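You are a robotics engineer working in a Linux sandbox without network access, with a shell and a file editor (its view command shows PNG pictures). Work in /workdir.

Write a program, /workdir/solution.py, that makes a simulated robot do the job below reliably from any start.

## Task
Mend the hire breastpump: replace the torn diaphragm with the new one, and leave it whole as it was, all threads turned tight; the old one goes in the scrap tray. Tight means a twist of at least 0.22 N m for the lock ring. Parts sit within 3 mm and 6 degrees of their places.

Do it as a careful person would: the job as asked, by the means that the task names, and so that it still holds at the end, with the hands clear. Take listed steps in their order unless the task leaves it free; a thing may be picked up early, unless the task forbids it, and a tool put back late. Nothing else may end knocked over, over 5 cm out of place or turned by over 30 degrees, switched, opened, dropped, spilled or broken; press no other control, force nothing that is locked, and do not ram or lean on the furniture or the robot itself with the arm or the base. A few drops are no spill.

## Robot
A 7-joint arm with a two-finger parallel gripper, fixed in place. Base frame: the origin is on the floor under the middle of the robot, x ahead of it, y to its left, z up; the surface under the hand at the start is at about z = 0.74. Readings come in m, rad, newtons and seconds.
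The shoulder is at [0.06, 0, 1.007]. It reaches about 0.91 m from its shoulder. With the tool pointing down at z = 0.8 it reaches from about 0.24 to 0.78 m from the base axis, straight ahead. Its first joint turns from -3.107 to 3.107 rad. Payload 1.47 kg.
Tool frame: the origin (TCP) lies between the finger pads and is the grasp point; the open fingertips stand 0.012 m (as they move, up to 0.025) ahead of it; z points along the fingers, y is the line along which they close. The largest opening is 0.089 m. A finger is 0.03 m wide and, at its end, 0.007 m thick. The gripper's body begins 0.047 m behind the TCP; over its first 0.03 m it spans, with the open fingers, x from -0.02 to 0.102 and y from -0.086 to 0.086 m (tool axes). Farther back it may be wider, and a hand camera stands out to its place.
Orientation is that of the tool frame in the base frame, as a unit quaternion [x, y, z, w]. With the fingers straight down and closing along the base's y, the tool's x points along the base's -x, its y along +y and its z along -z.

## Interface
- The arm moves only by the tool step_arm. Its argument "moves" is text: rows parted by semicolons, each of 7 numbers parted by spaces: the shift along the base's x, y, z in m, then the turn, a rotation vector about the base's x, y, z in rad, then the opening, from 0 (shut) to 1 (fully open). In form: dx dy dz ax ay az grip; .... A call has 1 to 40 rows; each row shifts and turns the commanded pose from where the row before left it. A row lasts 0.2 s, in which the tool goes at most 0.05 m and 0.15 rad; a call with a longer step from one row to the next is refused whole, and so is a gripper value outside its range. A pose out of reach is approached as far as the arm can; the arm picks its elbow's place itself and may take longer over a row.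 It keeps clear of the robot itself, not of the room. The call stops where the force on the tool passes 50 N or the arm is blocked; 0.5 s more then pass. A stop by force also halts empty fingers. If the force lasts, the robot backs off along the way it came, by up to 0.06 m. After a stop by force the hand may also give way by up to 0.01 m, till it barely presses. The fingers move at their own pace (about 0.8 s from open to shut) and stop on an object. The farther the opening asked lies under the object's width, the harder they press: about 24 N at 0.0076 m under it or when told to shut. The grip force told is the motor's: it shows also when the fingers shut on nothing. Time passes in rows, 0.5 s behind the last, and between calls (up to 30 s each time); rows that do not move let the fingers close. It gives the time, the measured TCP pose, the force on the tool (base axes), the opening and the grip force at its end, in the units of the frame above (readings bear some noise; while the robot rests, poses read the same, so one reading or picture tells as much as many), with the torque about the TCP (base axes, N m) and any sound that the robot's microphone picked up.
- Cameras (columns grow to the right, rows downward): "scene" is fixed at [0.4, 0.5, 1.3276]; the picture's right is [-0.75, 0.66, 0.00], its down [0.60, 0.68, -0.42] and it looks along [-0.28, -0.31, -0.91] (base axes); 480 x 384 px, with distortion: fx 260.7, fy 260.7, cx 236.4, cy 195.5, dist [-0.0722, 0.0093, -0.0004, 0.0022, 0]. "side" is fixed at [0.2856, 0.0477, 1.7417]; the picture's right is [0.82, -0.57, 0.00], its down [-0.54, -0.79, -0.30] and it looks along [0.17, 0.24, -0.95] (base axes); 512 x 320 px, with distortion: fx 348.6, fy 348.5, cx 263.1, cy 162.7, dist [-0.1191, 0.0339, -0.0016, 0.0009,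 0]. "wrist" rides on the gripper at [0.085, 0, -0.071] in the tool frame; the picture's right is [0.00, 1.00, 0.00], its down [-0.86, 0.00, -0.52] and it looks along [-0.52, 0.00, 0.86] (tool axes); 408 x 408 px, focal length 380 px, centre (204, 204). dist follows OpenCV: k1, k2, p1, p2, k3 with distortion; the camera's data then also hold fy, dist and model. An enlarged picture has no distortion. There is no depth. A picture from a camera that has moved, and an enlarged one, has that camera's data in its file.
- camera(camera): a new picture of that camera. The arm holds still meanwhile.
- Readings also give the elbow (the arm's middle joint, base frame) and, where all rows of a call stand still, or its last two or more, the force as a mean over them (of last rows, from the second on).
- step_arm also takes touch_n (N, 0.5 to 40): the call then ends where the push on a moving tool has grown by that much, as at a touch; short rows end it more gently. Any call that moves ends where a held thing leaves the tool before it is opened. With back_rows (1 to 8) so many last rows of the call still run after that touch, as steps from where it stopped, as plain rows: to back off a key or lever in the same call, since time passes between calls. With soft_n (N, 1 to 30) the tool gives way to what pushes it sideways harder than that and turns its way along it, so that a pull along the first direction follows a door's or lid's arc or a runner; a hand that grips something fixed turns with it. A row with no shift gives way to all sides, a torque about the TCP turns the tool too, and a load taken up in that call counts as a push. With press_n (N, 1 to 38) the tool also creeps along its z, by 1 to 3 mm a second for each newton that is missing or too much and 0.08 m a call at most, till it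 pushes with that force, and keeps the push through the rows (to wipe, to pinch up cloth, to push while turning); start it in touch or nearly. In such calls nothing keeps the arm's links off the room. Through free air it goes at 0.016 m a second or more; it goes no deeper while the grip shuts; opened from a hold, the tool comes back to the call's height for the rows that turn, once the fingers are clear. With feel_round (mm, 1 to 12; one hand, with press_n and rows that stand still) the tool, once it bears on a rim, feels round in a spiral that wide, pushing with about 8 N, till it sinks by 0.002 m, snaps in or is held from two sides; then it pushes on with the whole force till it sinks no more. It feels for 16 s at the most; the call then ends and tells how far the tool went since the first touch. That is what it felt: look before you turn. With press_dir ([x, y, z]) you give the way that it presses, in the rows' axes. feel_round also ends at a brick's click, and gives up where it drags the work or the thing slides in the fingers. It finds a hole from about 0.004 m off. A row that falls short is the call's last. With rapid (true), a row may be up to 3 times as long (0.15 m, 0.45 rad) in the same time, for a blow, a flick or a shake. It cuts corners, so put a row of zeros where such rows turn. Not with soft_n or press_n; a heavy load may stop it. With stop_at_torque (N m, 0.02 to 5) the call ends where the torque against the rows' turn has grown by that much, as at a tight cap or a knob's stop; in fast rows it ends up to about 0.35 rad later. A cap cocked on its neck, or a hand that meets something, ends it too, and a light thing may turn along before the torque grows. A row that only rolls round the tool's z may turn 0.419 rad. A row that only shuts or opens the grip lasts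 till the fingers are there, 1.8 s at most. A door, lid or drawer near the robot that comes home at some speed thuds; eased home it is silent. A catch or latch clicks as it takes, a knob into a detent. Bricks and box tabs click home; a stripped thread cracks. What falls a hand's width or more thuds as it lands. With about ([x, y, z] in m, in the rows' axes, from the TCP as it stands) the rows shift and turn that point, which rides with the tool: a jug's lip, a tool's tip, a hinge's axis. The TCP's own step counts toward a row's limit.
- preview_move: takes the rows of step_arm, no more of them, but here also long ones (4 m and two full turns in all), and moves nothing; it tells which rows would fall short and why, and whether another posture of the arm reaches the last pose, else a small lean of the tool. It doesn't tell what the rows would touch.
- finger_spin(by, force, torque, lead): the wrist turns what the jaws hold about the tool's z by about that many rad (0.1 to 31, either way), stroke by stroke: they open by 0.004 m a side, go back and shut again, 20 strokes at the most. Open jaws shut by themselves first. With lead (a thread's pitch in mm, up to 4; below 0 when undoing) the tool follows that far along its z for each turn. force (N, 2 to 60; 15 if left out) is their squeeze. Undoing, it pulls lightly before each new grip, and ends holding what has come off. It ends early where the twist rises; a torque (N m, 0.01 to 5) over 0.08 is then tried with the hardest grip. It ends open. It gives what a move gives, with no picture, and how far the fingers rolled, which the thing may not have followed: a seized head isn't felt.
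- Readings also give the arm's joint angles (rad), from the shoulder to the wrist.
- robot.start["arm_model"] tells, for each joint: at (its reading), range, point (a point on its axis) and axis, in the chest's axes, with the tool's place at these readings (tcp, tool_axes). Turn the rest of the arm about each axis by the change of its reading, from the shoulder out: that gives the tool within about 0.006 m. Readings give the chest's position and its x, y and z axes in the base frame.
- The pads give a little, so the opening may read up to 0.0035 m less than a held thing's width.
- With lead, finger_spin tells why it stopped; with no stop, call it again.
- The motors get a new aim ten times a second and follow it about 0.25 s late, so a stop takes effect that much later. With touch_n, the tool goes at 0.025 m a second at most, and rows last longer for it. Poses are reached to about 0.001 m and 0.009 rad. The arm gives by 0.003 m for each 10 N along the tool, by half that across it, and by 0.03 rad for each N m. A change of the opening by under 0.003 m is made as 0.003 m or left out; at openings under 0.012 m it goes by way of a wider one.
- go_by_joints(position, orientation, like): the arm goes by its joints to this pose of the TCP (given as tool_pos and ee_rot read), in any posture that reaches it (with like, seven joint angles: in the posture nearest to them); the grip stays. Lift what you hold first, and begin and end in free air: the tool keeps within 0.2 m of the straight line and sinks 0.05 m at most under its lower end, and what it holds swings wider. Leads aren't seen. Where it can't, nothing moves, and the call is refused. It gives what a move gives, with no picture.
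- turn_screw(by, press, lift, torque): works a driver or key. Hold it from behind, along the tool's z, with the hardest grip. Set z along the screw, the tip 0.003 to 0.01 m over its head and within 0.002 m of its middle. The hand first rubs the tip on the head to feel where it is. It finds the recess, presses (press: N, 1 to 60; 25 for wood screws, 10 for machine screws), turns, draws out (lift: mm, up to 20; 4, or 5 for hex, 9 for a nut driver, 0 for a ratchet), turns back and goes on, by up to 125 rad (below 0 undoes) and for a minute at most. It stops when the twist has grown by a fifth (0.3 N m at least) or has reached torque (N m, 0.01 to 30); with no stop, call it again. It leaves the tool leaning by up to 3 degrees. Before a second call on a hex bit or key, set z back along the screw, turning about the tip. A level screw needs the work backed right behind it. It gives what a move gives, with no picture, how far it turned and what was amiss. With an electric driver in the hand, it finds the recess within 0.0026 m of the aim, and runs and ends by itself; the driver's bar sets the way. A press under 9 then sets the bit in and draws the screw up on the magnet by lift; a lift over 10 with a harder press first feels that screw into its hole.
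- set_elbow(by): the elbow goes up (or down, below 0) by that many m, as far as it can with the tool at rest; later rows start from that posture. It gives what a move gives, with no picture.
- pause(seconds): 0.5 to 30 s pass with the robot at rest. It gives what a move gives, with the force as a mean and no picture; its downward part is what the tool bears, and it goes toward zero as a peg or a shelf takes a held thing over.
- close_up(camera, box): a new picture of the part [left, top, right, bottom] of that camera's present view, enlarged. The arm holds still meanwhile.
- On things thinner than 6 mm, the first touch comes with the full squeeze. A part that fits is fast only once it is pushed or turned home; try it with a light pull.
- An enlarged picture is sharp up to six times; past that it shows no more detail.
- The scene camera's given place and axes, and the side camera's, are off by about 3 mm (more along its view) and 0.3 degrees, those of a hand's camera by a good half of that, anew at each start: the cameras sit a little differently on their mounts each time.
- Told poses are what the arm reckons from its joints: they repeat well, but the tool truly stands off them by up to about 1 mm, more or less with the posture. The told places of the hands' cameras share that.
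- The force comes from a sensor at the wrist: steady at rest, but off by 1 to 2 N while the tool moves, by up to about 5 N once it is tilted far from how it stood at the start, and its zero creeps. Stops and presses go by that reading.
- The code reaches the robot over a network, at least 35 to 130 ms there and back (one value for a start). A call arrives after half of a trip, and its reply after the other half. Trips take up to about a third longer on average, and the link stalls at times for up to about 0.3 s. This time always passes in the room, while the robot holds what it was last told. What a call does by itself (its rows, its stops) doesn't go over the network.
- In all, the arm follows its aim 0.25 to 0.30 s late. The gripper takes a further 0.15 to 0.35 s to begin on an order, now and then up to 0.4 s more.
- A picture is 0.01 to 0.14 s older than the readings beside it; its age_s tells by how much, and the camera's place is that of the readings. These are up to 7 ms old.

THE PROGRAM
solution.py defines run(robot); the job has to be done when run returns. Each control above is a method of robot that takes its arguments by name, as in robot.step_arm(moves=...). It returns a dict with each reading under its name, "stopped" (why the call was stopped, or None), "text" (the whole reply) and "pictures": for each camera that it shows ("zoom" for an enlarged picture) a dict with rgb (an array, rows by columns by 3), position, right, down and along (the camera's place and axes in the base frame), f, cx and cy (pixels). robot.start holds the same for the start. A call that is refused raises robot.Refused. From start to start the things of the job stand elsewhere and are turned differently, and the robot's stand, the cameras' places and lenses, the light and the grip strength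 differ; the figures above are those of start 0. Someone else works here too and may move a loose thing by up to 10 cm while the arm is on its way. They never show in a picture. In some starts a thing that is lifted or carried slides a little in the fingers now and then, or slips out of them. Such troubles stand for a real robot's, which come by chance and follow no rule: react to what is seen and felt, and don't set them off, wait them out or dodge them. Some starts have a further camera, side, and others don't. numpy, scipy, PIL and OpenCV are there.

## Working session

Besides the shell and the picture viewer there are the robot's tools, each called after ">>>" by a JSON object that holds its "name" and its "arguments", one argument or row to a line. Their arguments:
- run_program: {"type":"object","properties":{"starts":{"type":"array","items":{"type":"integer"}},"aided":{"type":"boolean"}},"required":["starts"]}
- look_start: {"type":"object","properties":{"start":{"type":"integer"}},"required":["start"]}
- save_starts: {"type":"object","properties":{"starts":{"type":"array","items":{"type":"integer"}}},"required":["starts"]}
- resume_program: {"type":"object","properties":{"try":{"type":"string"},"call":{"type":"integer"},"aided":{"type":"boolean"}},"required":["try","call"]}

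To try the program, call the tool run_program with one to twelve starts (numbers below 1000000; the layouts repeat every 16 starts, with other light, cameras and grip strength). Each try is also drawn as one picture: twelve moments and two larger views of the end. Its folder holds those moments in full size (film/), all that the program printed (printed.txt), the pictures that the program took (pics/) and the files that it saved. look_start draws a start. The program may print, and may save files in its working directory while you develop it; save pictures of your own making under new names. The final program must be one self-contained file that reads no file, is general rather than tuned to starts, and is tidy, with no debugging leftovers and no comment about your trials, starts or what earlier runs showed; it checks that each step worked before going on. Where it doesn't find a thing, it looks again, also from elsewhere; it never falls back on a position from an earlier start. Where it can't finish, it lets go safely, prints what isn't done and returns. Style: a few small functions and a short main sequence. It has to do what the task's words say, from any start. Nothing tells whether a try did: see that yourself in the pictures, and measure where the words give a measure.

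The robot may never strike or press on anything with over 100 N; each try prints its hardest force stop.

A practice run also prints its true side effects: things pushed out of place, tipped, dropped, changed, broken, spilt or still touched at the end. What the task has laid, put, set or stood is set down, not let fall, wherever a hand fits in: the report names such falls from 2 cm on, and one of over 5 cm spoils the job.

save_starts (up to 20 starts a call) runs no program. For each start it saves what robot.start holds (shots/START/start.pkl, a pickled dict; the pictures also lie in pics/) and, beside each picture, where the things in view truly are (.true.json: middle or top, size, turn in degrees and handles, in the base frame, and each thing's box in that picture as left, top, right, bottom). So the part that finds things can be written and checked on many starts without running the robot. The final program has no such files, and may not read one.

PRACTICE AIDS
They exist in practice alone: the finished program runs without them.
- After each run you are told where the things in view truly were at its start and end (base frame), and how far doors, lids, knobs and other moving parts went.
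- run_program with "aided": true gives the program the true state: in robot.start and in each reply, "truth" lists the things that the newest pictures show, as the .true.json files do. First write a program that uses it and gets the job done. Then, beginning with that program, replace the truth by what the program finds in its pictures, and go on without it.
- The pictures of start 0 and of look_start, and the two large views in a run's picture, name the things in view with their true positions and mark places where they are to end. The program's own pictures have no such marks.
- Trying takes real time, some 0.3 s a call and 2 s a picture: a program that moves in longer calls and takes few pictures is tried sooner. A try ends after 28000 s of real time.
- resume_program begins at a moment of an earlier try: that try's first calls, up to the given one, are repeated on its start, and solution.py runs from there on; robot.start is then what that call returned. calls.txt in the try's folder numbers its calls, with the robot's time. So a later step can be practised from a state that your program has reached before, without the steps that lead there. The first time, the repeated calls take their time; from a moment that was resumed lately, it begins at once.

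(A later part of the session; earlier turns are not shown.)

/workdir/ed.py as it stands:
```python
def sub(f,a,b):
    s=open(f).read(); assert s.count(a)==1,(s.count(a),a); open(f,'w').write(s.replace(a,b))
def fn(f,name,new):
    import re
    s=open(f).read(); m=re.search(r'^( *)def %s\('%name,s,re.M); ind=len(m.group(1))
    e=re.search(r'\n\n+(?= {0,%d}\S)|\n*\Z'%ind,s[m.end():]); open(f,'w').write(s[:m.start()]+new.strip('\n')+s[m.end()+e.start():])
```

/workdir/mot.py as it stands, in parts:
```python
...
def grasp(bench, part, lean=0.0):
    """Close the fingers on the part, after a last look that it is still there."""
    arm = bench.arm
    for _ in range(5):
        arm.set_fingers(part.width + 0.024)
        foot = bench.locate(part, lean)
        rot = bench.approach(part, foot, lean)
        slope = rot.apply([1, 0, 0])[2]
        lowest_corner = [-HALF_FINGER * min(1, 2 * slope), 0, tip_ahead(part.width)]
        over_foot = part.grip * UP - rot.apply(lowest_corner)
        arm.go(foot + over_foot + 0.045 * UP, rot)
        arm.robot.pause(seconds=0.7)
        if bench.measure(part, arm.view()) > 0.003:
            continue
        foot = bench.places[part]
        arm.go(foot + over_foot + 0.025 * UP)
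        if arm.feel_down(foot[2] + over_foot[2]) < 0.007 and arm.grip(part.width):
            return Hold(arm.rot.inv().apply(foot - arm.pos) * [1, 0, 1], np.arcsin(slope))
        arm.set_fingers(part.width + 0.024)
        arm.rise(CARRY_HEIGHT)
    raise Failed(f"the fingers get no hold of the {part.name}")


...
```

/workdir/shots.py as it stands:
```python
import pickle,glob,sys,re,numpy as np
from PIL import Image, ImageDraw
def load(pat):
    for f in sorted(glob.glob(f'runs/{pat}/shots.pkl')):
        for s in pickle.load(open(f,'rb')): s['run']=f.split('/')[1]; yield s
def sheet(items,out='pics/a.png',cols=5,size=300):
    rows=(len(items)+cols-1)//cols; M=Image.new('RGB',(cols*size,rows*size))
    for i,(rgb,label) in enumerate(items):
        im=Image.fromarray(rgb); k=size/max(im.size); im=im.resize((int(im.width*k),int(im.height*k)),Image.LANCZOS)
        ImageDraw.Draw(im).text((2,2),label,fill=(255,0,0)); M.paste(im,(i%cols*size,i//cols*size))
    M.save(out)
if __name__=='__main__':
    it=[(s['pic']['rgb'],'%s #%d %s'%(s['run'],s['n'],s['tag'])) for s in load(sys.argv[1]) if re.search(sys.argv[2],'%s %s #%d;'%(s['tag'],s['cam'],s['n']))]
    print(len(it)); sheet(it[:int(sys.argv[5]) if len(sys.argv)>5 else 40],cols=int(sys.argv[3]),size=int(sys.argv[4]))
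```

>>> {"name": "run_program", "arguments": {
  "starts": [200,201,202,203,204,205,206,207,208,209,210,211],
  "aided": true
}}

```text
start 200: the program ran to its end; ended at 399 s after 184 calls; force stops 0; side effects: none; picture: runs/066_start200/film.png
truly, at the start (base frame, m): hire breastpump middle [0.476, 0.207, 0.782], turned -54.0 degrees; new diaphragm middle [0.278, 0.381, 0.754], turned 11.0 degrees; pump dome middle [0.486, 0.214, 0.843], turned -54.0 degrees; lock ring middle [0.486, 0.214, 0.824], turned -54.0 degrees; torn diaphragm middle [0.486, 0.214, 0.827], turned -54.0 degrees; scrap top [0.714, 0.134, 0.744], turned -45.0 degrees
truly, at the end (base frame, m): hire breastpump middle [0.476, 0.207, 0.782], turned -54.0 degrees; new diaphragm middle [0.485, 0.213, 0.827], turned -46.0 degrees; pump dome middle [0.486, 0.213, 0.843], turned -54.0 degrees; lock ring middle [0.485, 0.214, 0.824], turned -64.0 degrees; torn diaphragm middle [0.713, 0.133, 0.758], turned -71.0 degrees; scrap top [0.714, 0.134, 0.744], turned -45.0 degrees; leaflet middle [0.744, 0.394, 0.873], turned -40.0 degrees; scrap tray middle [0.714, 0.134, 0.754], turned -45.0 degrees
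The pump is mended.

start 201: the program ran to its end; ended at 436 s after 196 calls; force stops 0; side effects: none; picture: runs/066_start201/film.png
truly, at the start (base frame, m): hire breastpump middle [0.364, 0.21, 0.782], turned -35.0 degrees; new diaphragm middle [0.304, 0.441, 0.754], turned 43.0 degrees; pump dome middle [0.371, 0.22, 0.843], turned -35.0 degrees; lock ring middle [0.371, 0.22, 0.824], turned -35.0 degrees; torn diaphragm middle [0.371, 0.22, 0.827], turned -35.0 degrees; scrap top [0.679, 0.17, 0.744], turned -45.0 degrees
truly, at the end (base frame, m): hire breastpump middle [0.364, 0.211, 0.782], turned -35.0 degrees; new diaphragm middle [0.37, 0.221, 0.827], turned -51.0 degrees; pump dome middle [0.371, 0.22, 0.843], turned 46.0 degrees; lock ring middle [0.371, 0.22, 0.824], turned -45.0 degrees; torn diaphragm middle [0.677, 0.169, 0.758], turned -47.0 degrees; scrap top [0.679, 0.17, 0.744], turned -45.0 degrees; leaflet middle [0.588, 0.514, 0.873], turned -60.0 degrees; scrap tray middle [0.679, 0.17, 0.754], turned -45.0 degrees
The pump is mended.

start 202: the program ran to its end; ended at 393 s after 178 calls; force stops 0; side effects: none; picture: runs/066_start202/film.png
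truly, at the start (base frame, m): hire breastpump middle [0.478, 0.221, 0.782], turned -21.0 degrees; new diaphragm middle [0.343, 0.395, 0.754], turned -33.0 degrees; pump dome middle [0.482, 0.233, 0.843], turned -21.0 degrees; lock ring middle [0.482, 0.233, 0.824], turned -21.0 degrees; torn diaphragm middle [0.482, 0.233, 0.827], turned -21.0 degrees; scrap top [0.75, 0.17, 0.744], turned -45.0 degrees
truly, at the end (base frame, m): hire breastpump middle [0.478, 0.221, 0.782], turned -21.0 degrees; new diaphragm middle [0.482, 0.233, 0.827], turned -81.0 degrees; pump dome middle [0.482, 0.232, 0.843], turned -22.0 degrees; lock ring middle [0.482, 0.233, 0.824], turned -8.0 degrees; torn diaphragm middle [0.752, 0.168, 0.758], turned -45.0 degrees; scrap top [0.75, 0.17, 0.744], turned -45.0 degrees; leaflet middle [0.603, 0.535, 0.873], turned -42.0 degrees; scrap tray middle [0.75, 0.17, 0.754], turned -45.0 degrees
The pump is mended.

start 203: the program ran to its end; ended at 407 s after 198 calls; force stops 0; side effects: none; picture: runs/066_start203/film.png
truly, at the start (base frame, m): hire breastpump middle [0.438, 0.317, 0.782], turned 10.0 degrees; new diaphragm middle [0.381, 0.577, 0.754], turned -101.0 degrees; pump dome middle [0.436, 0.328, 0.843], turned 10.0 degrees; lock ring middle [0.436, 0.328, 0.824], turned 10.0 degrees; torn diaphragm middle [0.436, 0.328, 0.827], turned 10.0 degrees; scrap top [0.714, 0.205, 0.744], turned -45.0 degrees
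truly, at the end (base frame, m): hire breastpump middle [0.438, 0.317, 0.782], turned 10.0 degrees; new diaphragm middle [0.436, 0.328, 0.828], turned -97.0 degrees; pump dome middle [0.436, 0.329, 0.843], turned -97.0 degrees; lock ring middle [0.436, 0.329, 0.824], turned -179.0 degrees; torn diaphragm middle [0.716, 0.204, 0.758], turned -22.0 degrees; scrap top [0.715, 0.205, 0.744], turned -45.0 degrees; leaflet middle [0.674, 0.51, 0.873], turned -43.0 degrees; scrap tray middle [0.715, 0.205, 0.754], turned -45.0 degrees
The pump is mended.

start 204: the program ran to its end; ended at 408 s after 183 calls; force stops 0; side effects: none; picture: runs/066_start204/film.png
truly, at the start (base frame, m): hire breastpump middle [0.551, 0.359, 0.782], turned -9.0 degrees; new diaphragm middle [0.431, 0.517, 0.754], turned 98.0 degrees; pump dome middle [0.553, 0.371, 0.843], turned -9.0 degrees; lock ring middle [0.553, 0.371, 0.824], turned -9.0 degrees; torn diaphragm middle [0.553, 0.371, 0.827], turned -9.0 degrees; scrap top [0.82, 0.24, 0.744], turned -45.0 degrees
truly, at the end (base frame, m): hire breastpump middle [0.551, 0.359, 0.782], turned -9.0 degrees; new diaphragm middle [0.552, 0.371, 0.827], turned 126.0 degrees; pump dome middle [0.553, 0.371, 0.843], turned -32.0 degrees; lock ring middle [0.552, 0.371, 0.824], turned -14.0 degrees; torn diaphragm middle [0.819, 0.241, 0.758], turned -96.0 degrees; scrap top [0.821, 0.24, 0.744], turned -45.0 degrees; leaflet middle [0.737, 0.572, 0.873], turned -49.0 degrees; scrap tray middle [0.821, 0.24, 0.754], turned -45.0 degrees
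The pump is mended.

start 205: the program ran to its end; ended at 394 s after 182 calls; force stops 0; side effects: none; picture: runs/066_start205/film.png
truly, at the start (base frame, m): hire breastpump middle [0.448, 0.42, 0.782], turned -26.0 degrees; new diaphragm middle [0.318, 0.564, 0.754], turned -171.0 degrees; pump dome middle [0.454, 0.43, 0.843], turned -26.0 degrees; lock ring middle [0.454, 0.43, 0.824], turned -26.0 degrees; torn diaphragm middle [0.454, 0.43, 0.827], turned -26.0 degrees; scrap top [0.714, 0.276, 0.744], turned -45.0 degrees; scrap tray middle [0.714, 0.276, 0.754], turned -45.0 degrees
truly, at the end (base frame, m): hire breastpump middle [0.449, 0.421, 0.782], turned -26.0 degrees; new diaphragm middle [0.454, 0.433, 0.827], turned 171.0 degrees; pump dome middle [0.454, 0.433, 0.843], turned -25.0 degrees; lock ring middle [0.454, 0.432, 0.824], turned 149.0 degrees; torn diaphragm middle [0.714, 0.276, 0.758], turned -57.0 degrees; scrap top [0.714, 0.276, 0.744], turned -45.0 degrees; leaflet middle [0.63, 0.623, 0.873], turned -43.0 degrees; scrap tray middle [0.714, 0.276, 0.754], turned -45.0 degrees
The pump is mended.

start 206: the program ran to its end; ended at 390 s after 183 calls; force stops 0; side effects: none; picture: runs/066_start206/film.png
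truly, at the start (base frame, m): hire breastpump middle [0.543, 0.245, 0.782], turned -2.0 degrees; new diaphragm middle [0.414, 0.471, 0.754], turned 132.0 degrees; pump dome middle [0.543, 0.257, 0.843], turned -2.0 degrees; lock ring middle [0.543, 0.257, 0.824], turned -2.0 degrees; torn diaphragm middle [0.543, 0.257, 0.827], turned -2.0 degrees; scrap top [0.82, 0.17, 0.744], turned -45.0 degrees
truly, at the end (base frame, m): hire breastpump middle [0.543, 0.245, 0.782], turned -2.0 degrees; new diaphragm middle [0.543, 0.256, 0.827], turned 85.0 degrees; pump dome middle [0.542, 0.257, 0.843], turned -6.0 degrees; lock ring middle [0.543, 0.257, 0.824], turned 172.0 degrees; torn diaphragm middle [0.821, 0.17, 0.758], turned -27.0 degrees; scrap top [0.821, 0.17, 0.744], turned -45.0 degrees; leaflet middle [0.774, 0.511, 0.873], turned -44.0 degrees; scrap tray middle [0.821, 0.17, 0.754], turned -45.0 degrees
The pump is mended.

start 207: the program ran to its end; ended at 402 s after 193 calls; force stops 0; side effects: none; picture: runs/066_start207/film.png
truly, at the start (base frame, m): hire breastpump middle [0.44, 0.285, 0.782], turned -54.0 degrees; new diaphragm middle [0.304, 0.493, 0.754], turned 69.0 degrees; pump dome middle [0.45, 0.292, 0.843], turned -54.0 degrees; lock ring middle [0.45, 0.292, 0.824], turned -54.0 degrees; torn diaphragm middle [0.45, 0.292, 0.827], turned -54.0 degrees; scrap top [0.785, 0.205, 0.744], turned -45.0 degrees
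truly, at the end (base frame, m): hire breastpump middle [0.44, 0.285, 0.782], turned -54.0 degrees; new diaphragm middle [0.449, 0.293, 0.827], turned 62.0 degrees; pump dome middle [0.449, 0.292, 0.843], turned -58.0 degrees; lock ring middle [0.449, 0.292, 0.824], turned 112.0 degrees; torn diaphragm middle [0.786, 0.205, 0.758], turned -82.0 degrees; scrap top [0.785, 0.205, 0.744], turned -45.0 degrees; leaflet middle [0.729, 0.542, 0.873], turned -54.0 degrees; scrap tray middle [0.785, 0.205, 0.754], turned -45.0 degrees
The pump is mended.

start 208: the program ran to its end; ended at 404 s after 180 calls; force stops 0; side effects: none; picture: runs/066_start208/film.png
truly, at the start (base frame, m): hire breastpump middle [0.267, 0.35, 0.782], turned -74.0 degrees; new diaphragm middle [0.32, 0.581, 0.754], turned -122.0 degrees; pump dome middle [0.279, 0.353, 0.843], turned -74.0 degrees; lock ring middle [0.279, 0.353, 0.824], turned -74.0 degrees; torn diaphragm middle [0.279, 0.353, 0.827], turned -74.0 degrees; scrap top [0.46, 0.206, 0.744], turned 72.0 degrees; scrap tray middle [0.46, 0.206, 0.754], turned 72.0 degrees; leaflet middle [0.635, 0.463, 0.873], turned -25.0 degrees
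truly, at the end (base frame, m): hire breastpump middle [0.267, 0.349, 0.782], turned -74.0 degrees; new diaphragm middle [0.277, 0.352, 0.827], turned -80.0 degrees; pump dome middle [0.278, 0.353, 0.843], turned -72.0 degrees; lock ring middle [0.278, 0.353, 0.824], turned -85.0 degrees; torn diaphragm middle [0.46, 0.207, 0.758], turned -108.0 degrees; scrap top [0.46, 0.207, 0.744], turned 72.0 degrees; scrap tray middle [0.46, 0.207, 0.754], turned 72.0 degrees; leaflet middle [0.635, 0.463, 0.873], turned -25.0 degrees
The pump is mended.

start 209: the program ran to its end; ended at 495 s after 221 calls; force stops 0; side effects: none; picture: runs/066_start209/film.png
truly, at the start (base frame, m): hire breastpump middle [0.337, 0.351, 0.782], turned -80.0 degrees; new diaphragm middle [0.138, 0.738, 0.754], turned -32.0 degrees; pump dome middle [0.348, 0.353, 0.843], turned -80.0 degrees; lock ring middle [0.348, 0.353, 0.824], turned -80.0 degrees; torn diaphragm middle [0.348, 0.353, 0.827], turned -80.0 degrees; scrap top [0.608, 0.24, 0.744], turned -45.0 degrees; scrap tray middle [0.608, 0.24, 0.754], turned -45.0 degrees
truly, at the end (base frame, m): hire breastpump middle [0.336, 0.352, 0.782], turned -80.0 degrees; new diaphragm middle [0.347, 0.354, 0.827], turned -61.0 degrees; pump dome middle [0.347, 0.354, 0.843], turned -50.0 degrees; lock ring middle [0.348, 0.354, 0.824], turned -108.0 degrees; torn diaphragm middle [0.607, 0.24, 0.758], turned -102.0 degrees; scrap top [0.609, 0.24, 0.744], turned -45.0 degrees; leaflet middle [0.639, 0.507, 0.873], turned -44.0 degrees; scrap tray middle [0.609, 0.24, 0.754], turned -45.0 degrees
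The pump is mended.

start 210: the program ran to its end; ended at 441 s after 198 calls; force stops 0; side effects: none; picture: runs/066_start210/film.png
truly, at the start (base frame, m): hire breastpump middle [0.438, 0.241, 0.782], turned -17.0 degrees; new diaphragm middle [0.186, 0.479, 0.754], turned -67.0 degrees; pump dome middle [0.442, 0.252, 0.843], turned -17.0 degrees; lock ring middle [0.442, 0.253, 0.824], turned -17.0 degrees; torn diaphragm middle [0.442, 0.252, 0.827], turned -17.0 degrees; scrap top [0.714, 0.205, 0.744], turned -45.0 degrees; scrap tray middle [0.714, 0.205, 0.754], turned -45.0 degrees
truly, at the end (base frame, m): hire breastpump middle [0.439, 0.241, 0.782], turned -17.0 degrees; new diaphragm middle [0.442, 0.251, 0.827], turned -108.0 degrees; pump dome middle [0.442, 0.251, 0.843], turned 64.0 degrees; lock ring middle [0.442, 0.252, 0.824], turned -22.0 degrees; torn diaphragm middle [0.714, 0.204, 0.758], turned -41.0 degrees; scrap top [0.714, 0.205, 0.744], turned -45.0 degrees; scrap tray middle [0.714, 0.205, 0.754], turned -45.0 degrees; leaflet middle [0.677, 0.529, 0.873], turned -47.0 degrees
The pump is mended.

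start 211: the program ran to its end; ended at 383 s after 178 calls; force stops 0; side effects: none; picture: runs/066_start211/film.png
truly, at the start (base frame, m): hire breastpump middle [0.345, 0.097, 0.782], turned -80.0 degrees; new diaphragm middle [0.532, 0.05, 0.754], turned -98.0 degrees; pump dome middle [0.357, 0.099, 0.843], turned -80.0 degrees; lock ring middle [0.357, 0.099, 0.824], turned -80.0 degrees; torn diaphragm middle [0.357, 0.099, 0.827], turned -80.0 degrees; scrap top [0.55, -0.31, 0.744], turned -90.0 degrees; leaflet middle [0.687, -0.005, 0.873], turned -89.0 degrees
truly, at the end (base frame, m): hire breastpump middle [0.346, 0.094, 0.782], turned -80.0 degrees; new diaphragm middle [0.358, 0.096, 0.827], turned 53.0 degrees; pump dome middle [0.358, 0.097, 0.843], turned -83.0 degrees; lock ring middle [0.358, 0.097, 0.824], turned 89.0 degrees; torn diaphragm middle [0.551, -0.309, 0.758], turned -136.0 degrees; scrap top [0.55, -0.31, 0.744], turned -90.0 degrees; leaflet middle [0.687, -0.005, 0.873], turned -89.0 degrees
The pump is mended.
```

```bash
cd /workdir && ./sm '066*' && cp mot.py mot_066.py && cp vis.py vis_066.py && ./mk final
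```

```text
066_start200 j3=0.6 ^ ^ ^ ^ Gr L STOP#43 Gd peel . . L STOP#73 Gt L STOP#93 Gn L STOP#116 feel Gd L STOP#137 Gr L STOP#157 STOP#161 Gr tighten
066_start201 j3=0.8 ^ ^ ^ ^ Gr L STOP#43 Gd peel . STOP#66 . . L STOP#85 Gt L STOP#105 Gn L STOP#128 feel Gd L STOP#149 Gr L STOP#169 STOP#173 Gr tighten
066_start202 j3=0.9 ^ ^ ^ Gr L STOP#42 Gd peel . . L STOP#72 Gt L STOP#93 Gn L STOP#116 Gd L STOP#135 Gr L STOP#155 Gr tighten
066_start203 j3=1.1 ^ ^ ^ ^ Gr L STOP#44 Gd peel . . L STOP#74 Gt L STOP#94 Gn L STOP#117 Gd NONE ^ L STOP#147 Gr L STOP#167 STOP#171 STOP#175 Gr tighten
066_start204 j3=0.8 ^ ^ ^ Gr L STOP#43 Gd peel . . L STOP#73 Gt L STOP#94 Gn L STOP#119 feel Gd L STOP#140 Gr L STOP#160 Gr tighten
066_start205 j3=0.8 ^ ^ ^ Gr L STOP#43 Gd peel . . L STOP#72 Gt L STOP#93 Gn L STOP#116 Gd L STOP#135 Gr L STOP#155 STOP#159 Gr tighten
066_start206 j3=0.8 ^ ^ ^ ^ ^ Gr L STOP#46 Gd peel . . L STOP#75 Gt L STOP#96 Gn L STOP#121 Gd L STOP#140 Gr L STOP#160 Gr tighten
066_start207 j3=1.1 ^ ^ ^ ^ Gr L STOP#43 Gd peel . . L STOP#73 Gt L STOP#94 Gn L STOP#119 feel Gd L STOP#140 Gr L STOP#168 Gr tighten
066_start208 j3=1.1 ^ ^ ^ Gr L STOP#42 Gd peel . . L STOP#72 Gt L STOP#92 Gn L STOP#115 feel Gd L STOP#136 Gr L STOP#157 Gr tighten
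066_start209 j3=0.9 ^ ^ ^ ^ Gr L STOP#44 Gd peel . STOP#67 feel . . . . L STOP#111 Gt L STOP#131 Gn L STOP#154 Gd L STOP#173 Gr L STOP#193 STOP#197 Gr tighten
066_start210 j3=1.2 ^ ^ ^ ^ Gr L STOP#46 Gd peel . . . L STOP#87 Gt L STOP#107 Gn L STOP#130 feel Gd L STOP#151 Gr L STOP#171 STOP#175 Gr tighten
066_start211 j3=2.1 ^ ^ ^ Gr L STOP#43 Gd peel . . L STOP#73 Gt L STOP#93 Gn L STOP#116 Gd L STOP#135 Gr L STOP#155 Gr tighten
```

>>> {"name": "run_program", "arguments": {
  "starts": [300,301,302,303,304,305,306,307,308,309]
}}

```text
start 300: the program ran to its end; ended at 434 s after 197 calls; force stops 0; side effects: none; picture: runs/067_start300/film.png
truly, at the start (base frame, m): hire breastpump middle [0.551, 0.359, 0.782], turned -9.0 degrees; new diaphragm middle [0.431, 0.517, 0.754], turned 98.0 degrees; pump dome middle [0.553, 0.371, 0.843], turned -9.0 degrees; lock ring middle [0.553, 0.371, 0.824], turned -9.0 degrees; torn diaphragm middle [0.553, 0.371, 0.827], turned -9.0 degrees; scrap top [0.82, 0.24, 0.744], turned -45.0 degrees
truly, at the end (base frame, m): hire breastpump middle [0.551, 0.359, 0.782], turned -9.0 degrees; new diaphragm middle [0.552, 0.371, 0.827], turned 53.0 degrees; pump dome middle [0.553, 0.37, 0.843], turned -1.0 degrees; lock ring middle [0.553, 0.371, 0.824], turned -10.0 degrees; torn diaphragm middle [0.821, 0.239, 0.758], turned -96.0 degrees; scrap top [0.821, 0.24, 0.744], turned -45.0 degrees; leaflet middle [0.737, 0.572, 0.873], turned -49.0 degrees; scrap tray middle [0.821, 0.24, 0.754], turned -45.0 degrees
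The pump is mended.

start 301: the program ran to its end; ended at 380 s after 181 calls; force stops 0; side effects: none; picture: runs/067_start301/film.png
truly, at the start (base frame, m): hire breastpump middle [0.448, 0.42, 0.782], turned -26.0 degrees; new diaphragm middle [0.318, 0.564, 0.754], turned -171.0 degrees; pump dome middle [0.454, 0.43, 0.843], turned -26.0 degrees; lock ring middle [0.454, 0.43, 0.824], turned -26.0 degrees; torn diaphragm middle [0.454, 0.43, 0.827], turned -26.0 degrees; scrap top [0.714, 0.276, 0.744], turned -45.0 degrees
truly, at the end (base frame, m): hire breastpump middle [0.448, 0.42, 0.782], turned -26.0 degrees; new diaphragm middle [0.453, 0.43, 0.827], turned 173.0 degrees; pump dome middle [0.453, 0.43, 0.843], turned -27.0 degrees; lock ring middle [0.453, 0.43, 0.824], turned 138.0 degrees; torn diaphragm middle [0.714, 0.275, 0.758], turned -55.0 degrees; scrap top [0.715, 0.276, 0.744], turned -45.0 degrees; leaflet middle [0.63, 0.623, 0.873], turned -43.0 degrees; scrap tray middle [0.715, 0.276, 0.754], turned -45.0 degrees
The pump is mended.

start 302: the program ran to its end; ended at 387 s after 182 calls; force stops 0; side effects: none; picture: runs/067_start302/film.png
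truly, at the start (base frame, m): hire breastpump middle [0.543, 0.245, 0.782], turned -2.0 degrees; new diaphragm middle [0.414, 0.471, 0.754], turned 132.0 degrees; pump dome middle [0.543, 0.257, 0.843], turned -2.0 degrees; lock ring middle [0.543, 0.257, 0.824], turned -2.0 degrees; torn diaphragm middle [0.543, 0.257, 0.827], turned -2.0 degrees; scrap top [0.82, 0.17, 0.744], turned -45.0 degrees
truly, at the end (base frame, m): hire breastpump middle [0.543, 0.244, 0.782], turned -3.0 degrees; new diaphragm middle [0.543, 0.255, 0.827], turned 105.0 degrees; pump dome middle [0.543, 0.255, 0.843], turned -5.0 degrees; lock ring middle [0.543, 0.256, 0.824], turned 169.0 degrees; torn diaphragm middle [0.82, 0.168, 0.758], turned -27.0 degrees; scrap top [0.82, 0.17, 0.744], turned -45.0 degrees; leaflet middle [0.774, 0.511, 0.873], turned -44.0 degrees; scrap tray middle [0.82, 0.17, 0.754], turned -45.0 degrees
The pump is mended.

start 303: the program ran to its end; ended at 410 s after 194 calls; force stops 0; side effects: none; picture: runs/067_start303/film.png
truly, at the start (base frame, m): hire breastpump middle [0.44, 0.285, 0.782], turned -54.0 degrees; new diaphragm middle [0.304, 0.493, 0.754], turned 69.0 degrees; pump dome middle [0.45, 0.292, 0.843], turned -54.0 degrees; lock ring middle [0.45, 0.292, 0.824], turned -54.0 degrees; torn diaphragm middle [0.45, 0.292, 0.827], turned -54.0 degrees; scrap top [0.785, 0.205, 0.744], turned -45.0 degrees
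truly, at the end (base frame, m): hire breastpump middle [0.441, 0.284, 0.782], turned -54.0 degrees; new diaphragm middle [0.451, 0.291, 0.827], turned -6.0 degrees; pump dome middle [0.451, 0.291, 0.843], turned -32.0 degrees; lock ring middle [0.451, 0.291, 0.824], turned 117.0 degrees; torn diaphragm middle [0.786, 0.205, 0.758], turned -82.0 degrees; scrap top [0.785, 0.205, 0.744], turned -45.0 degrees; leaflet middle [0.729, 0.542, 0.873], turned -54.0 degrees; scrap tray middle [0.785, 0.205, 0.754], turned -45.0 degrees
The pump is mended.

start 304: the program ran to its end; ended at 411 s after 194 calls; force stops 0; side effects: none; picture: runs/067_start304/film.png
truly, at the start (base frame, m): hire breastpump middle [0.267, 0.35, 0.782], turned -74.0 degrees; new diaphragm middle [0.32, 0.581, 0.754], turned -122.0 degrees; pump dome middle [0.279, 0.353, 0.843], turned -74.0 degrees; lock ring middle [0.279, 0.353, 0.824], turned -74.0 degrees; torn diaphragm middle [0.279, 0.353, 0.827], turned -74.0 degrees; scrap top [0.46, 0.206, 0.744], turned 72.0 degrees; scrap tray middle [0.46, 0.206, 0.754], turned 72.0 degrees
truly, at the end (base frame, m): hire breastpump middle [0.267, 0.35, 0.782], turned -74.0 degrees; new diaphragm middle [0.279, 0.352, 0.827], turned -80.0 degrees; pump dome middle [0.278, 0.354, 0.843], turned -66.0 degrees; lock ring middle [0.279, 0.353, 0.824], turned -73.0 degrees; torn diaphragm middle [0.461, 0.206, 0.758], turned -113.0 degrees; scrap top [0.46, 0.207, 0.744], turned 72.0 degrees; scrap tray middle [0.46, 0.207, 0.754], turned 72.0 degrees; leaflet middle [0.635, 0.463, 0.873], turned -25.0 degrees
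The pump is mended.

start 305: the program ran to its end; ended at 406 s after 185 calls; force stops 0; side effects: none; picture: runs/067_start305/film.png
truly, at the start (base frame, m): hire breastpump middle [0.337, 0.351, 0.782], turned -80.0 degrees; new diaphragm middle [0.138, 0.738, 0.754], turned -32.0 degrees; pump dome middle [0.348, 0.353, 0.843], turned -80.0 degrees; lock ring middle [0.348, 0.353, 0.824], turned -80.0 degrees; torn diaphragm middle [0.348, 0.353, 0.827], turned -80.0 degrees; scrap top [0.608, 0.24, 0.744], turned -45.0 degrees; leaflet middle [0.639, 0.507, 0.873], turned -44.0 degrees; scrap tray middle [0.608, 0.24, 0.754], turned -45.0 degrees
truly, at the end (base frame, m): hire breastpump middle [0.338, 0.35, 0.782], turned -80.0 degrees; new diaphragm middle [0.35, 0.352, 0.827], turned -64.0 degrees; pump dome middle [0.35, 0.352, 0.843], turned -75.0 degrees; lock ring middle [0.349, 0.352, 0.824], turned -145.0 degrees; torn diaphragm middle [0.609, 0.239, 0.758], turned -117.0 degrees; scrap top [0.608, 0.24, 0.744], turned -45.0 degrees; leaflet middle [0.639, 0.507, 0.873], turned -44.0 degrees; scrap tray middle [0.608, 0.24, 0.754], turned -45.0 degrees
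The pump is mended.

start 306: the program ran to its end; ended at 392 s after 178 calls; force stops 0; side effects: none; picture: runs/067_start306/film.png
truly, at the start (base frame, m): hire breastpump middle [0.438, 0.241, 0.782], turned -17.0 degrees; new diaphragm middle [0.186, 0.479, 0.754], turned -67.0 degrees; pump dome middle [0.442, 0.252, 0.843], turned -17.0 degrees; lock ring middle [0.442, 0.253, 0.824], turned -17.0 degrees; torn diaphragm middle [0.442, 0.252, 0.827], turned -17.0 degrees; scrap top [0.714, 0.205, 0.744], turned -45.0 degrees
truly, at the end (base frame, m): hire breastpump middle [0.438, 0.241, 0.782], turned -17.0 degrees; new diaphragm middle [0.443, 0.252, 0.828], turned -40.0 degrees; pump dome middle [0.443, 0.253, 0.844], turned -14.0 degrees; lock ring middle [0.442, 0.253, 0.825], turned -12.0 degrees; torn diaphragm middle [0.716, 0.206, 0.758], turned -41.0 degrees; scrap top [0.714, 0.205, 0.744], turned -45.0 degrees; scrap tray middle [0.714, 0.205, 0.754], turned -45.0 degrees; leaflet middle [0.677, 0.529, 0.873], turned -47.0 degrees
The pump is mended.

start 307: the program ran to its end; ended at 383 s after 180 calls; force stops 0; side effects: none; picture: runs/067_start307/film.png
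truly, at the start (base frame, m): hire breastpump middle [0.345, 0.097, 0.782], turned -80.0 degrees; new diaphragm middle [0.532, 0.05, 0.754], turned -98.0 degrees; pump dome middle [0.357, 0.099, 0.843], turned -80.0 degrees; lock ring middle [0.357, 0.099, 0.824], turned -80.0 degrees; torn diaphragm middle [0.357, 0.099, 0.827], turned -80.0 degrees; scrap top [0.55, -0.31, 0.744], turned -90.0 degrees; scrap tray middle [0.55, -0.31, 0.754], turned -90.0 degrees; leaflet middle [0.687, -0.005, 0.873], turned -89.0 degrees
truly, at the end (base frame, m): hire breastpump middle [0.345, 0.097, 0.782], turned -80.0 degrees; new diaphragm middle [0.356, 0.098, 0.827], turned -23.0 degrees; pump dome middle [0.357, 0.098, 0.843], turned -83.0 degrees; lock ring middle [0.357, 0.099, 0.824], turned 96.0 degrees; torn diaphragm middle [0.551, -0.307, 0.758], turned -127.0 degrees; scrap top [0.55, -0.31, 0.744], turned -90.0 degrees; leaflet middle [0.687, -0.005, 0.873], turned -89.0 degrees
The pump is mended.

start 308: the program ran to its end; ended at 393 s after 184 calls; force stops 0; side effects: none; picture: runs/067_start308/film.png
truly, at the start (base frame, m): hire breastpump middle [0.451, 0.474, 0.782], turned -43.0 degrees; new diaphragm middle [0.334, 0.605, 0.754], turned 147.0 degrees; pump dome middle [0.459, 0.482, 0.843], turned -43.0 degrees; lock ring middle [0.459, 0.482, 0.824], turned -43.0 degrees; torn diaphragm middle [0.459, 0.482, 0.827], turned -43.0 degrees; scrap top [0.75, 0.311, 0.744], turned -45.0 degrees
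truly, at the end (base frame, m): hire breastpump middle [0.452, 0.473, 0.782], turned -44.0 degrees; new diaphragm middle [0.461, 0.481, 0.827], turned 107.0 degrees; pump dome middle [0.46, 0.482, 0.843], turned -45.0 degrees; lock ring middle [0.461, 0.481, 0.824], turned -60.0 degrees; torn diaphragm middle [0.752, 0.312, 0.758], turned -76.0 degrees; scrap top [0.75, 0.311, 0.744], turned -45.0 degrees; leaflet middle [0.755, 0.605, 0.873], turned -33.0 degrees; scrap tray middle [0.75, 0.311, 0.754], turned -45.0 degrees
The pump is mended.

start 309: the program ran to its end; ended at 421 s after 187 calls; force stops 0; side effects: none; picture: runs/067_start309/film.png
truly, at the start (base frame, m): hire breastpump middle [0.505, 0.099, 0.782], turned -134.0 degrees; new diaphragm middle [0.819, 0.355, 0.754], turned 142.0 degrees; pump dome middle [0.514, 0.09, 0.843], turned -134.0 degrees; lock ring middle [0.514, 0.09, 0.824], turned -134.0 degrees; torn diaphragm middle [0.514, 0.09, 0.827], turned -134.0 degrees; scrap top [0.65, -0.26, 0.744], turned -90.0 degrees; scrap tray middle [0.65, -0.26, 0.754], turned -90.0 degrees
truly, at the end (base frame, m): hire breastpump middle [0.505, 0.099, 0.782], turned -134.0 degrees; new diaphragm middle [0.514, 0.09, 0.827], turned -164.0 degrees; pump dome middle [0.513, 0.09, 0.843], turned -113.0 degrees; lock ring middle [0.514, 0.09, 0.824], turned -142.0 degrees; torn diaphragm middle [0.648, -0.259, 0.758], turned -177.0 degrees; scrap top [0.65, -0.26, 0.744], turned -90.0 degrees; leaflet middle [0.874, -0.033, 0.873], turned -80.0 degrees
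The pump is mended.
```

View /workdir/runs/067_start306/film.png

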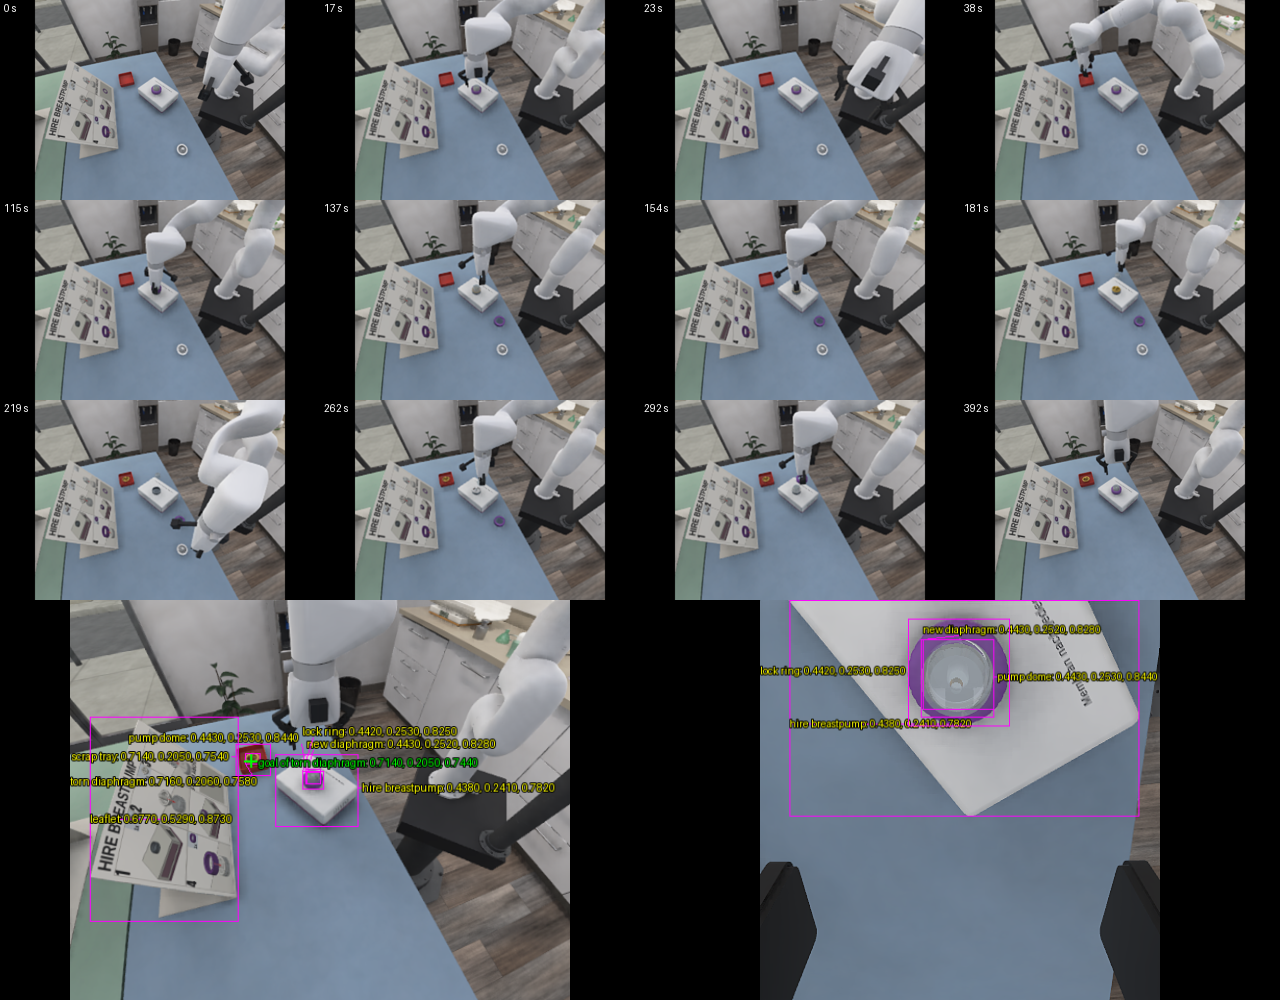

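```bash
cd /workdir && cp solution.py solution_067.py; cat drop.py tum.py; ls runs/067_start306; grep -h spin runs/067_start30*/calls.txt | cut -c1-250 | head -6
```

```text
# development only: let each carried part go once on its way, to practise the recovery
_step=Arm.step; _done=set(); _cur=[None]; _rng=[None]; _DL=[]
def step(self,pos,rot=None,stride=0.025,**k):
    if _rng[0] is None: _rng[0]=np.random.default_rng(int(self.robot.start['pictures']['wrist']['rgb'].sum()))
    if self.holding and apart(pos,self.aim)>0.08 and _cur[0] not in _done:
        _done.add(_cur[0])
        if _rng[0].random()<0.7:
            d=(pos-self.aim)*_rng[0].uniform(0.15,1); n=int(np.linalg.norm(d)/0.025)+1
            r=self.robot.step_arm(moves=';'.join('%f %f %f 0 0 0 %f'%(*d/n,(self.opening+(0.014 if i>=n-3 else 0))/OPEN) for i in range(n)))
            r=self.robot.pause(seconds=1); self.holding=False; self.read(r); self.aim=self.pos
            t=self.robot.T[{'dome':'pump dome'}.get(_cur[0][0],_cur[0][0])]; print('drop#%d %s z%.3f t%d;'%(self.robot.n,_cur[0][0][:4],t['centre'][2],t['tilt']),end=' ')
            raise Dropped
    return _step(self,pos,rot,stride,**k)
Arm.step=step
_move=move
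def move(bench,part,*a,**k):
    _cur[0]=(part.name,len(a)); _move(bench,part,*a,**k)
# shots that show a tumbled part
from vis import *
import shots,ov,pickle
N={'pump dome':DOME,'lock ring':RING,'new diaphragm':NEW,'torn diaphragm':TORN}
def collect(pats):
    for pat in pats:
        for s in shots.load(pat):
            if s['cam']!='wrist': continue
            for n in N:
                t=s['T'].get(n)
                if t and t['tilt']>12 and np.linalg.norm(np.array(t['centre'])-s['pos'])>0.04:
                    p=s['pic']; d=(np.array(t['centre'])-p['position'])@np.array([p['right'],p['down'],p['along']]).T
                    c=204+380*d[:2]/d[2]
                    if d[2]>0 and (abs(c-204)<170).all(): yield s,n,t,c,d[2]
if __name__=='__main__':
    it=[];seen=set()
    for s,n,t,c,d in collect(['05[456]*']):
        key=(s['run'],n,t['tilt']//20,d>0.3)
        if key in seen: continue
        seen.add(key); r=int(380*0.055/d); im=np.pad(s['pic']['rgb'],((r,r),(r,r),(0,0))); x,y=c.astype(int)
        it.append((im[y:y+2*r,x:x+2*r],'%s #%d t%d d%.2f'%(s['run'],s['n'],t['tilt'],d)))
    print(len(it)); shots.sheet(it,cols=7,size=220)
calls.txt
film
film.png
pics
printed.txt
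solution.py
36 115.5 s finger_spin
188 418.1 s finger_spin
37 100.9 s finger_spin
172 363.8 s finger_spin
35 99.9 s finger_spin
173 371.0 s finger_spin
```

```bash
cd /workdir && python3 - <<'EOF'
from ed import *
sub('mot.py','''        arm.robot.pause(seconds=0.7)
''','')
EOF
grep -n "pause\|sleep" mot.py vis.py
./mk; ./sm '05[56]*' | sed -e 's/L STOP#[0-9]*/L/g' | cut -c1-170
```

```text
055_start100 j3=0.8 ^ ^ ^ Gr t Gd peel . . t Gt t Gn t Gd t Gr notouch Gr
055_start101 j3=2.3 ^ ^ ^ ^ ^ Gr t Gd peel . . t Gt t Gn t Gd ^ t Gr notouch Gr t feel Gr
055_start102 j3=0.8 ^ ^ ^ Gr t Gd peel . STOP#65 feel . STOP#79 feel . . t Gt t Gn t feel t feel Gd t Gr notouch Gr
055_start103 j3=0.8 ^ ^ NONE ^ ^ ^ ^ ^ ^ Gr t Gd peel . . t Gt t Gn t feel Gd t Gr notouch Gr
055_start104 j3=0.6 ^ ^ ^ ^ Gr t Gd peel . . t Gt t Gn t Gd t Gr notouch Gr
055_start105 j3=0.6 ^ ^ ^ Gr t Gd peel . . t Gt t Gn t feel Gd t Gr t feel Gr
055_start106 j3=0.5 ^ ^ ^ Gr t Gd peel . . t Gt t Gn t Gd t Gr notouch Gr
055_start107 j3=1.3 ^ ^ ^ Gr t Gd peel . . t Gt t Gn NONE NONE ^ t Gd t Gr notouch Gr
055_start96 j3=1.1 ^ ^ NONE ^ ^ ^ Gr t Gd peel . . t Gt t Gn t Gd t Gr notouch Gr
055_start97 j3=0.9 ^ ^ ^ ^ Gr t Gd peel . . t Gt t Gn t feel Gd t Gr NONE NONE ^ notouch Gr
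055_start98 j3=2.4 ^ ^ NONE ^ ^ ^ ^ ^ ^ ^ Gr t Gd peel . . t Gt t Gn t feel Gd t Gr notouch Gr notouch Gr Gr let_go
055_start99 j3=1.0 ^ ^ ^ Gr t Gd peel . . t Gt t Gn t feel Gd NONE ^ t Gr notouch Gr
056_start108 j3=0.8 ^ ^ NONE ^ ^ ^ ^ Gr t Gd peel . . t Gt t Gn t feel Gd t Gr notouch Gr
056_start109 j3=0.8 ^ ^ ^ Gr t Gd peel . . t Gt t Gn t Gd t Gr notouch NONE ^ ^ ^ ^ ^ ^ ^ ^ ^ ^ ^ ^ ^ ^ ^ REFUSED#190 ^ ^ let_go
056_start110 j3=0.9 ^ ^ ^ Gr t Gd peel . . t Gt t Gn t feel Gd DROP#136 ^ NONE ^ Gd NONE ^ NONE ^ NONE NONE ^ NONE ^ NONE ^ NONE ^ ^ NONE NONE ^ ^ NONE ^ ^ NONE NONE ^ NO
056_start111 j3=2.1 ^ ^ ^ ^ Gr t Gd peel . . t Gt ^ t Gn t Gd t Gr notouch Gr
056_start112 j3=1.1 ^ ^ ^ Gr t Gd peel . . t Gt t Gn t feel Gd t Gr notouch Gr
056_start113 j3=1.0 ^ ^ ^ ^ Gr t Gd peel . . t Gt t Gn t feel Gd t Gr notouch Gr
056_start114 j3=1.1 ^ ^ ^ ^ Gr t Gd peel . . t Gt t Gn t Gd t Gr t feel Gr
056_start115 j3=1.6 ^ ^ ^ Gr t Gd peel . . t Gt t Gn ^ t feel Gd t Gr notouch Gr
056_start116 j3=0.8 ^ ^ ^ Gr t Gd peel . . t Gt t Gn t Gd t Gr notouch Gr
056_start117 j3=2.3 ^ ^ ^ ^ ^ Gr t Gd peel . . t Gt t Gn t Gd ^ t Gd t Gr notouch Gr
056_start118 j3=0.7 ^ ^ ^ Gr t Gd peel . . t Gt t Gn t Gd t Gr notouch Gr
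056_start119 j3=0.5 ^ ^ ^ ^ Gr t Gd peel . . t Gt t Gn t Gd NONE ^ t Gr notouch Gr
```

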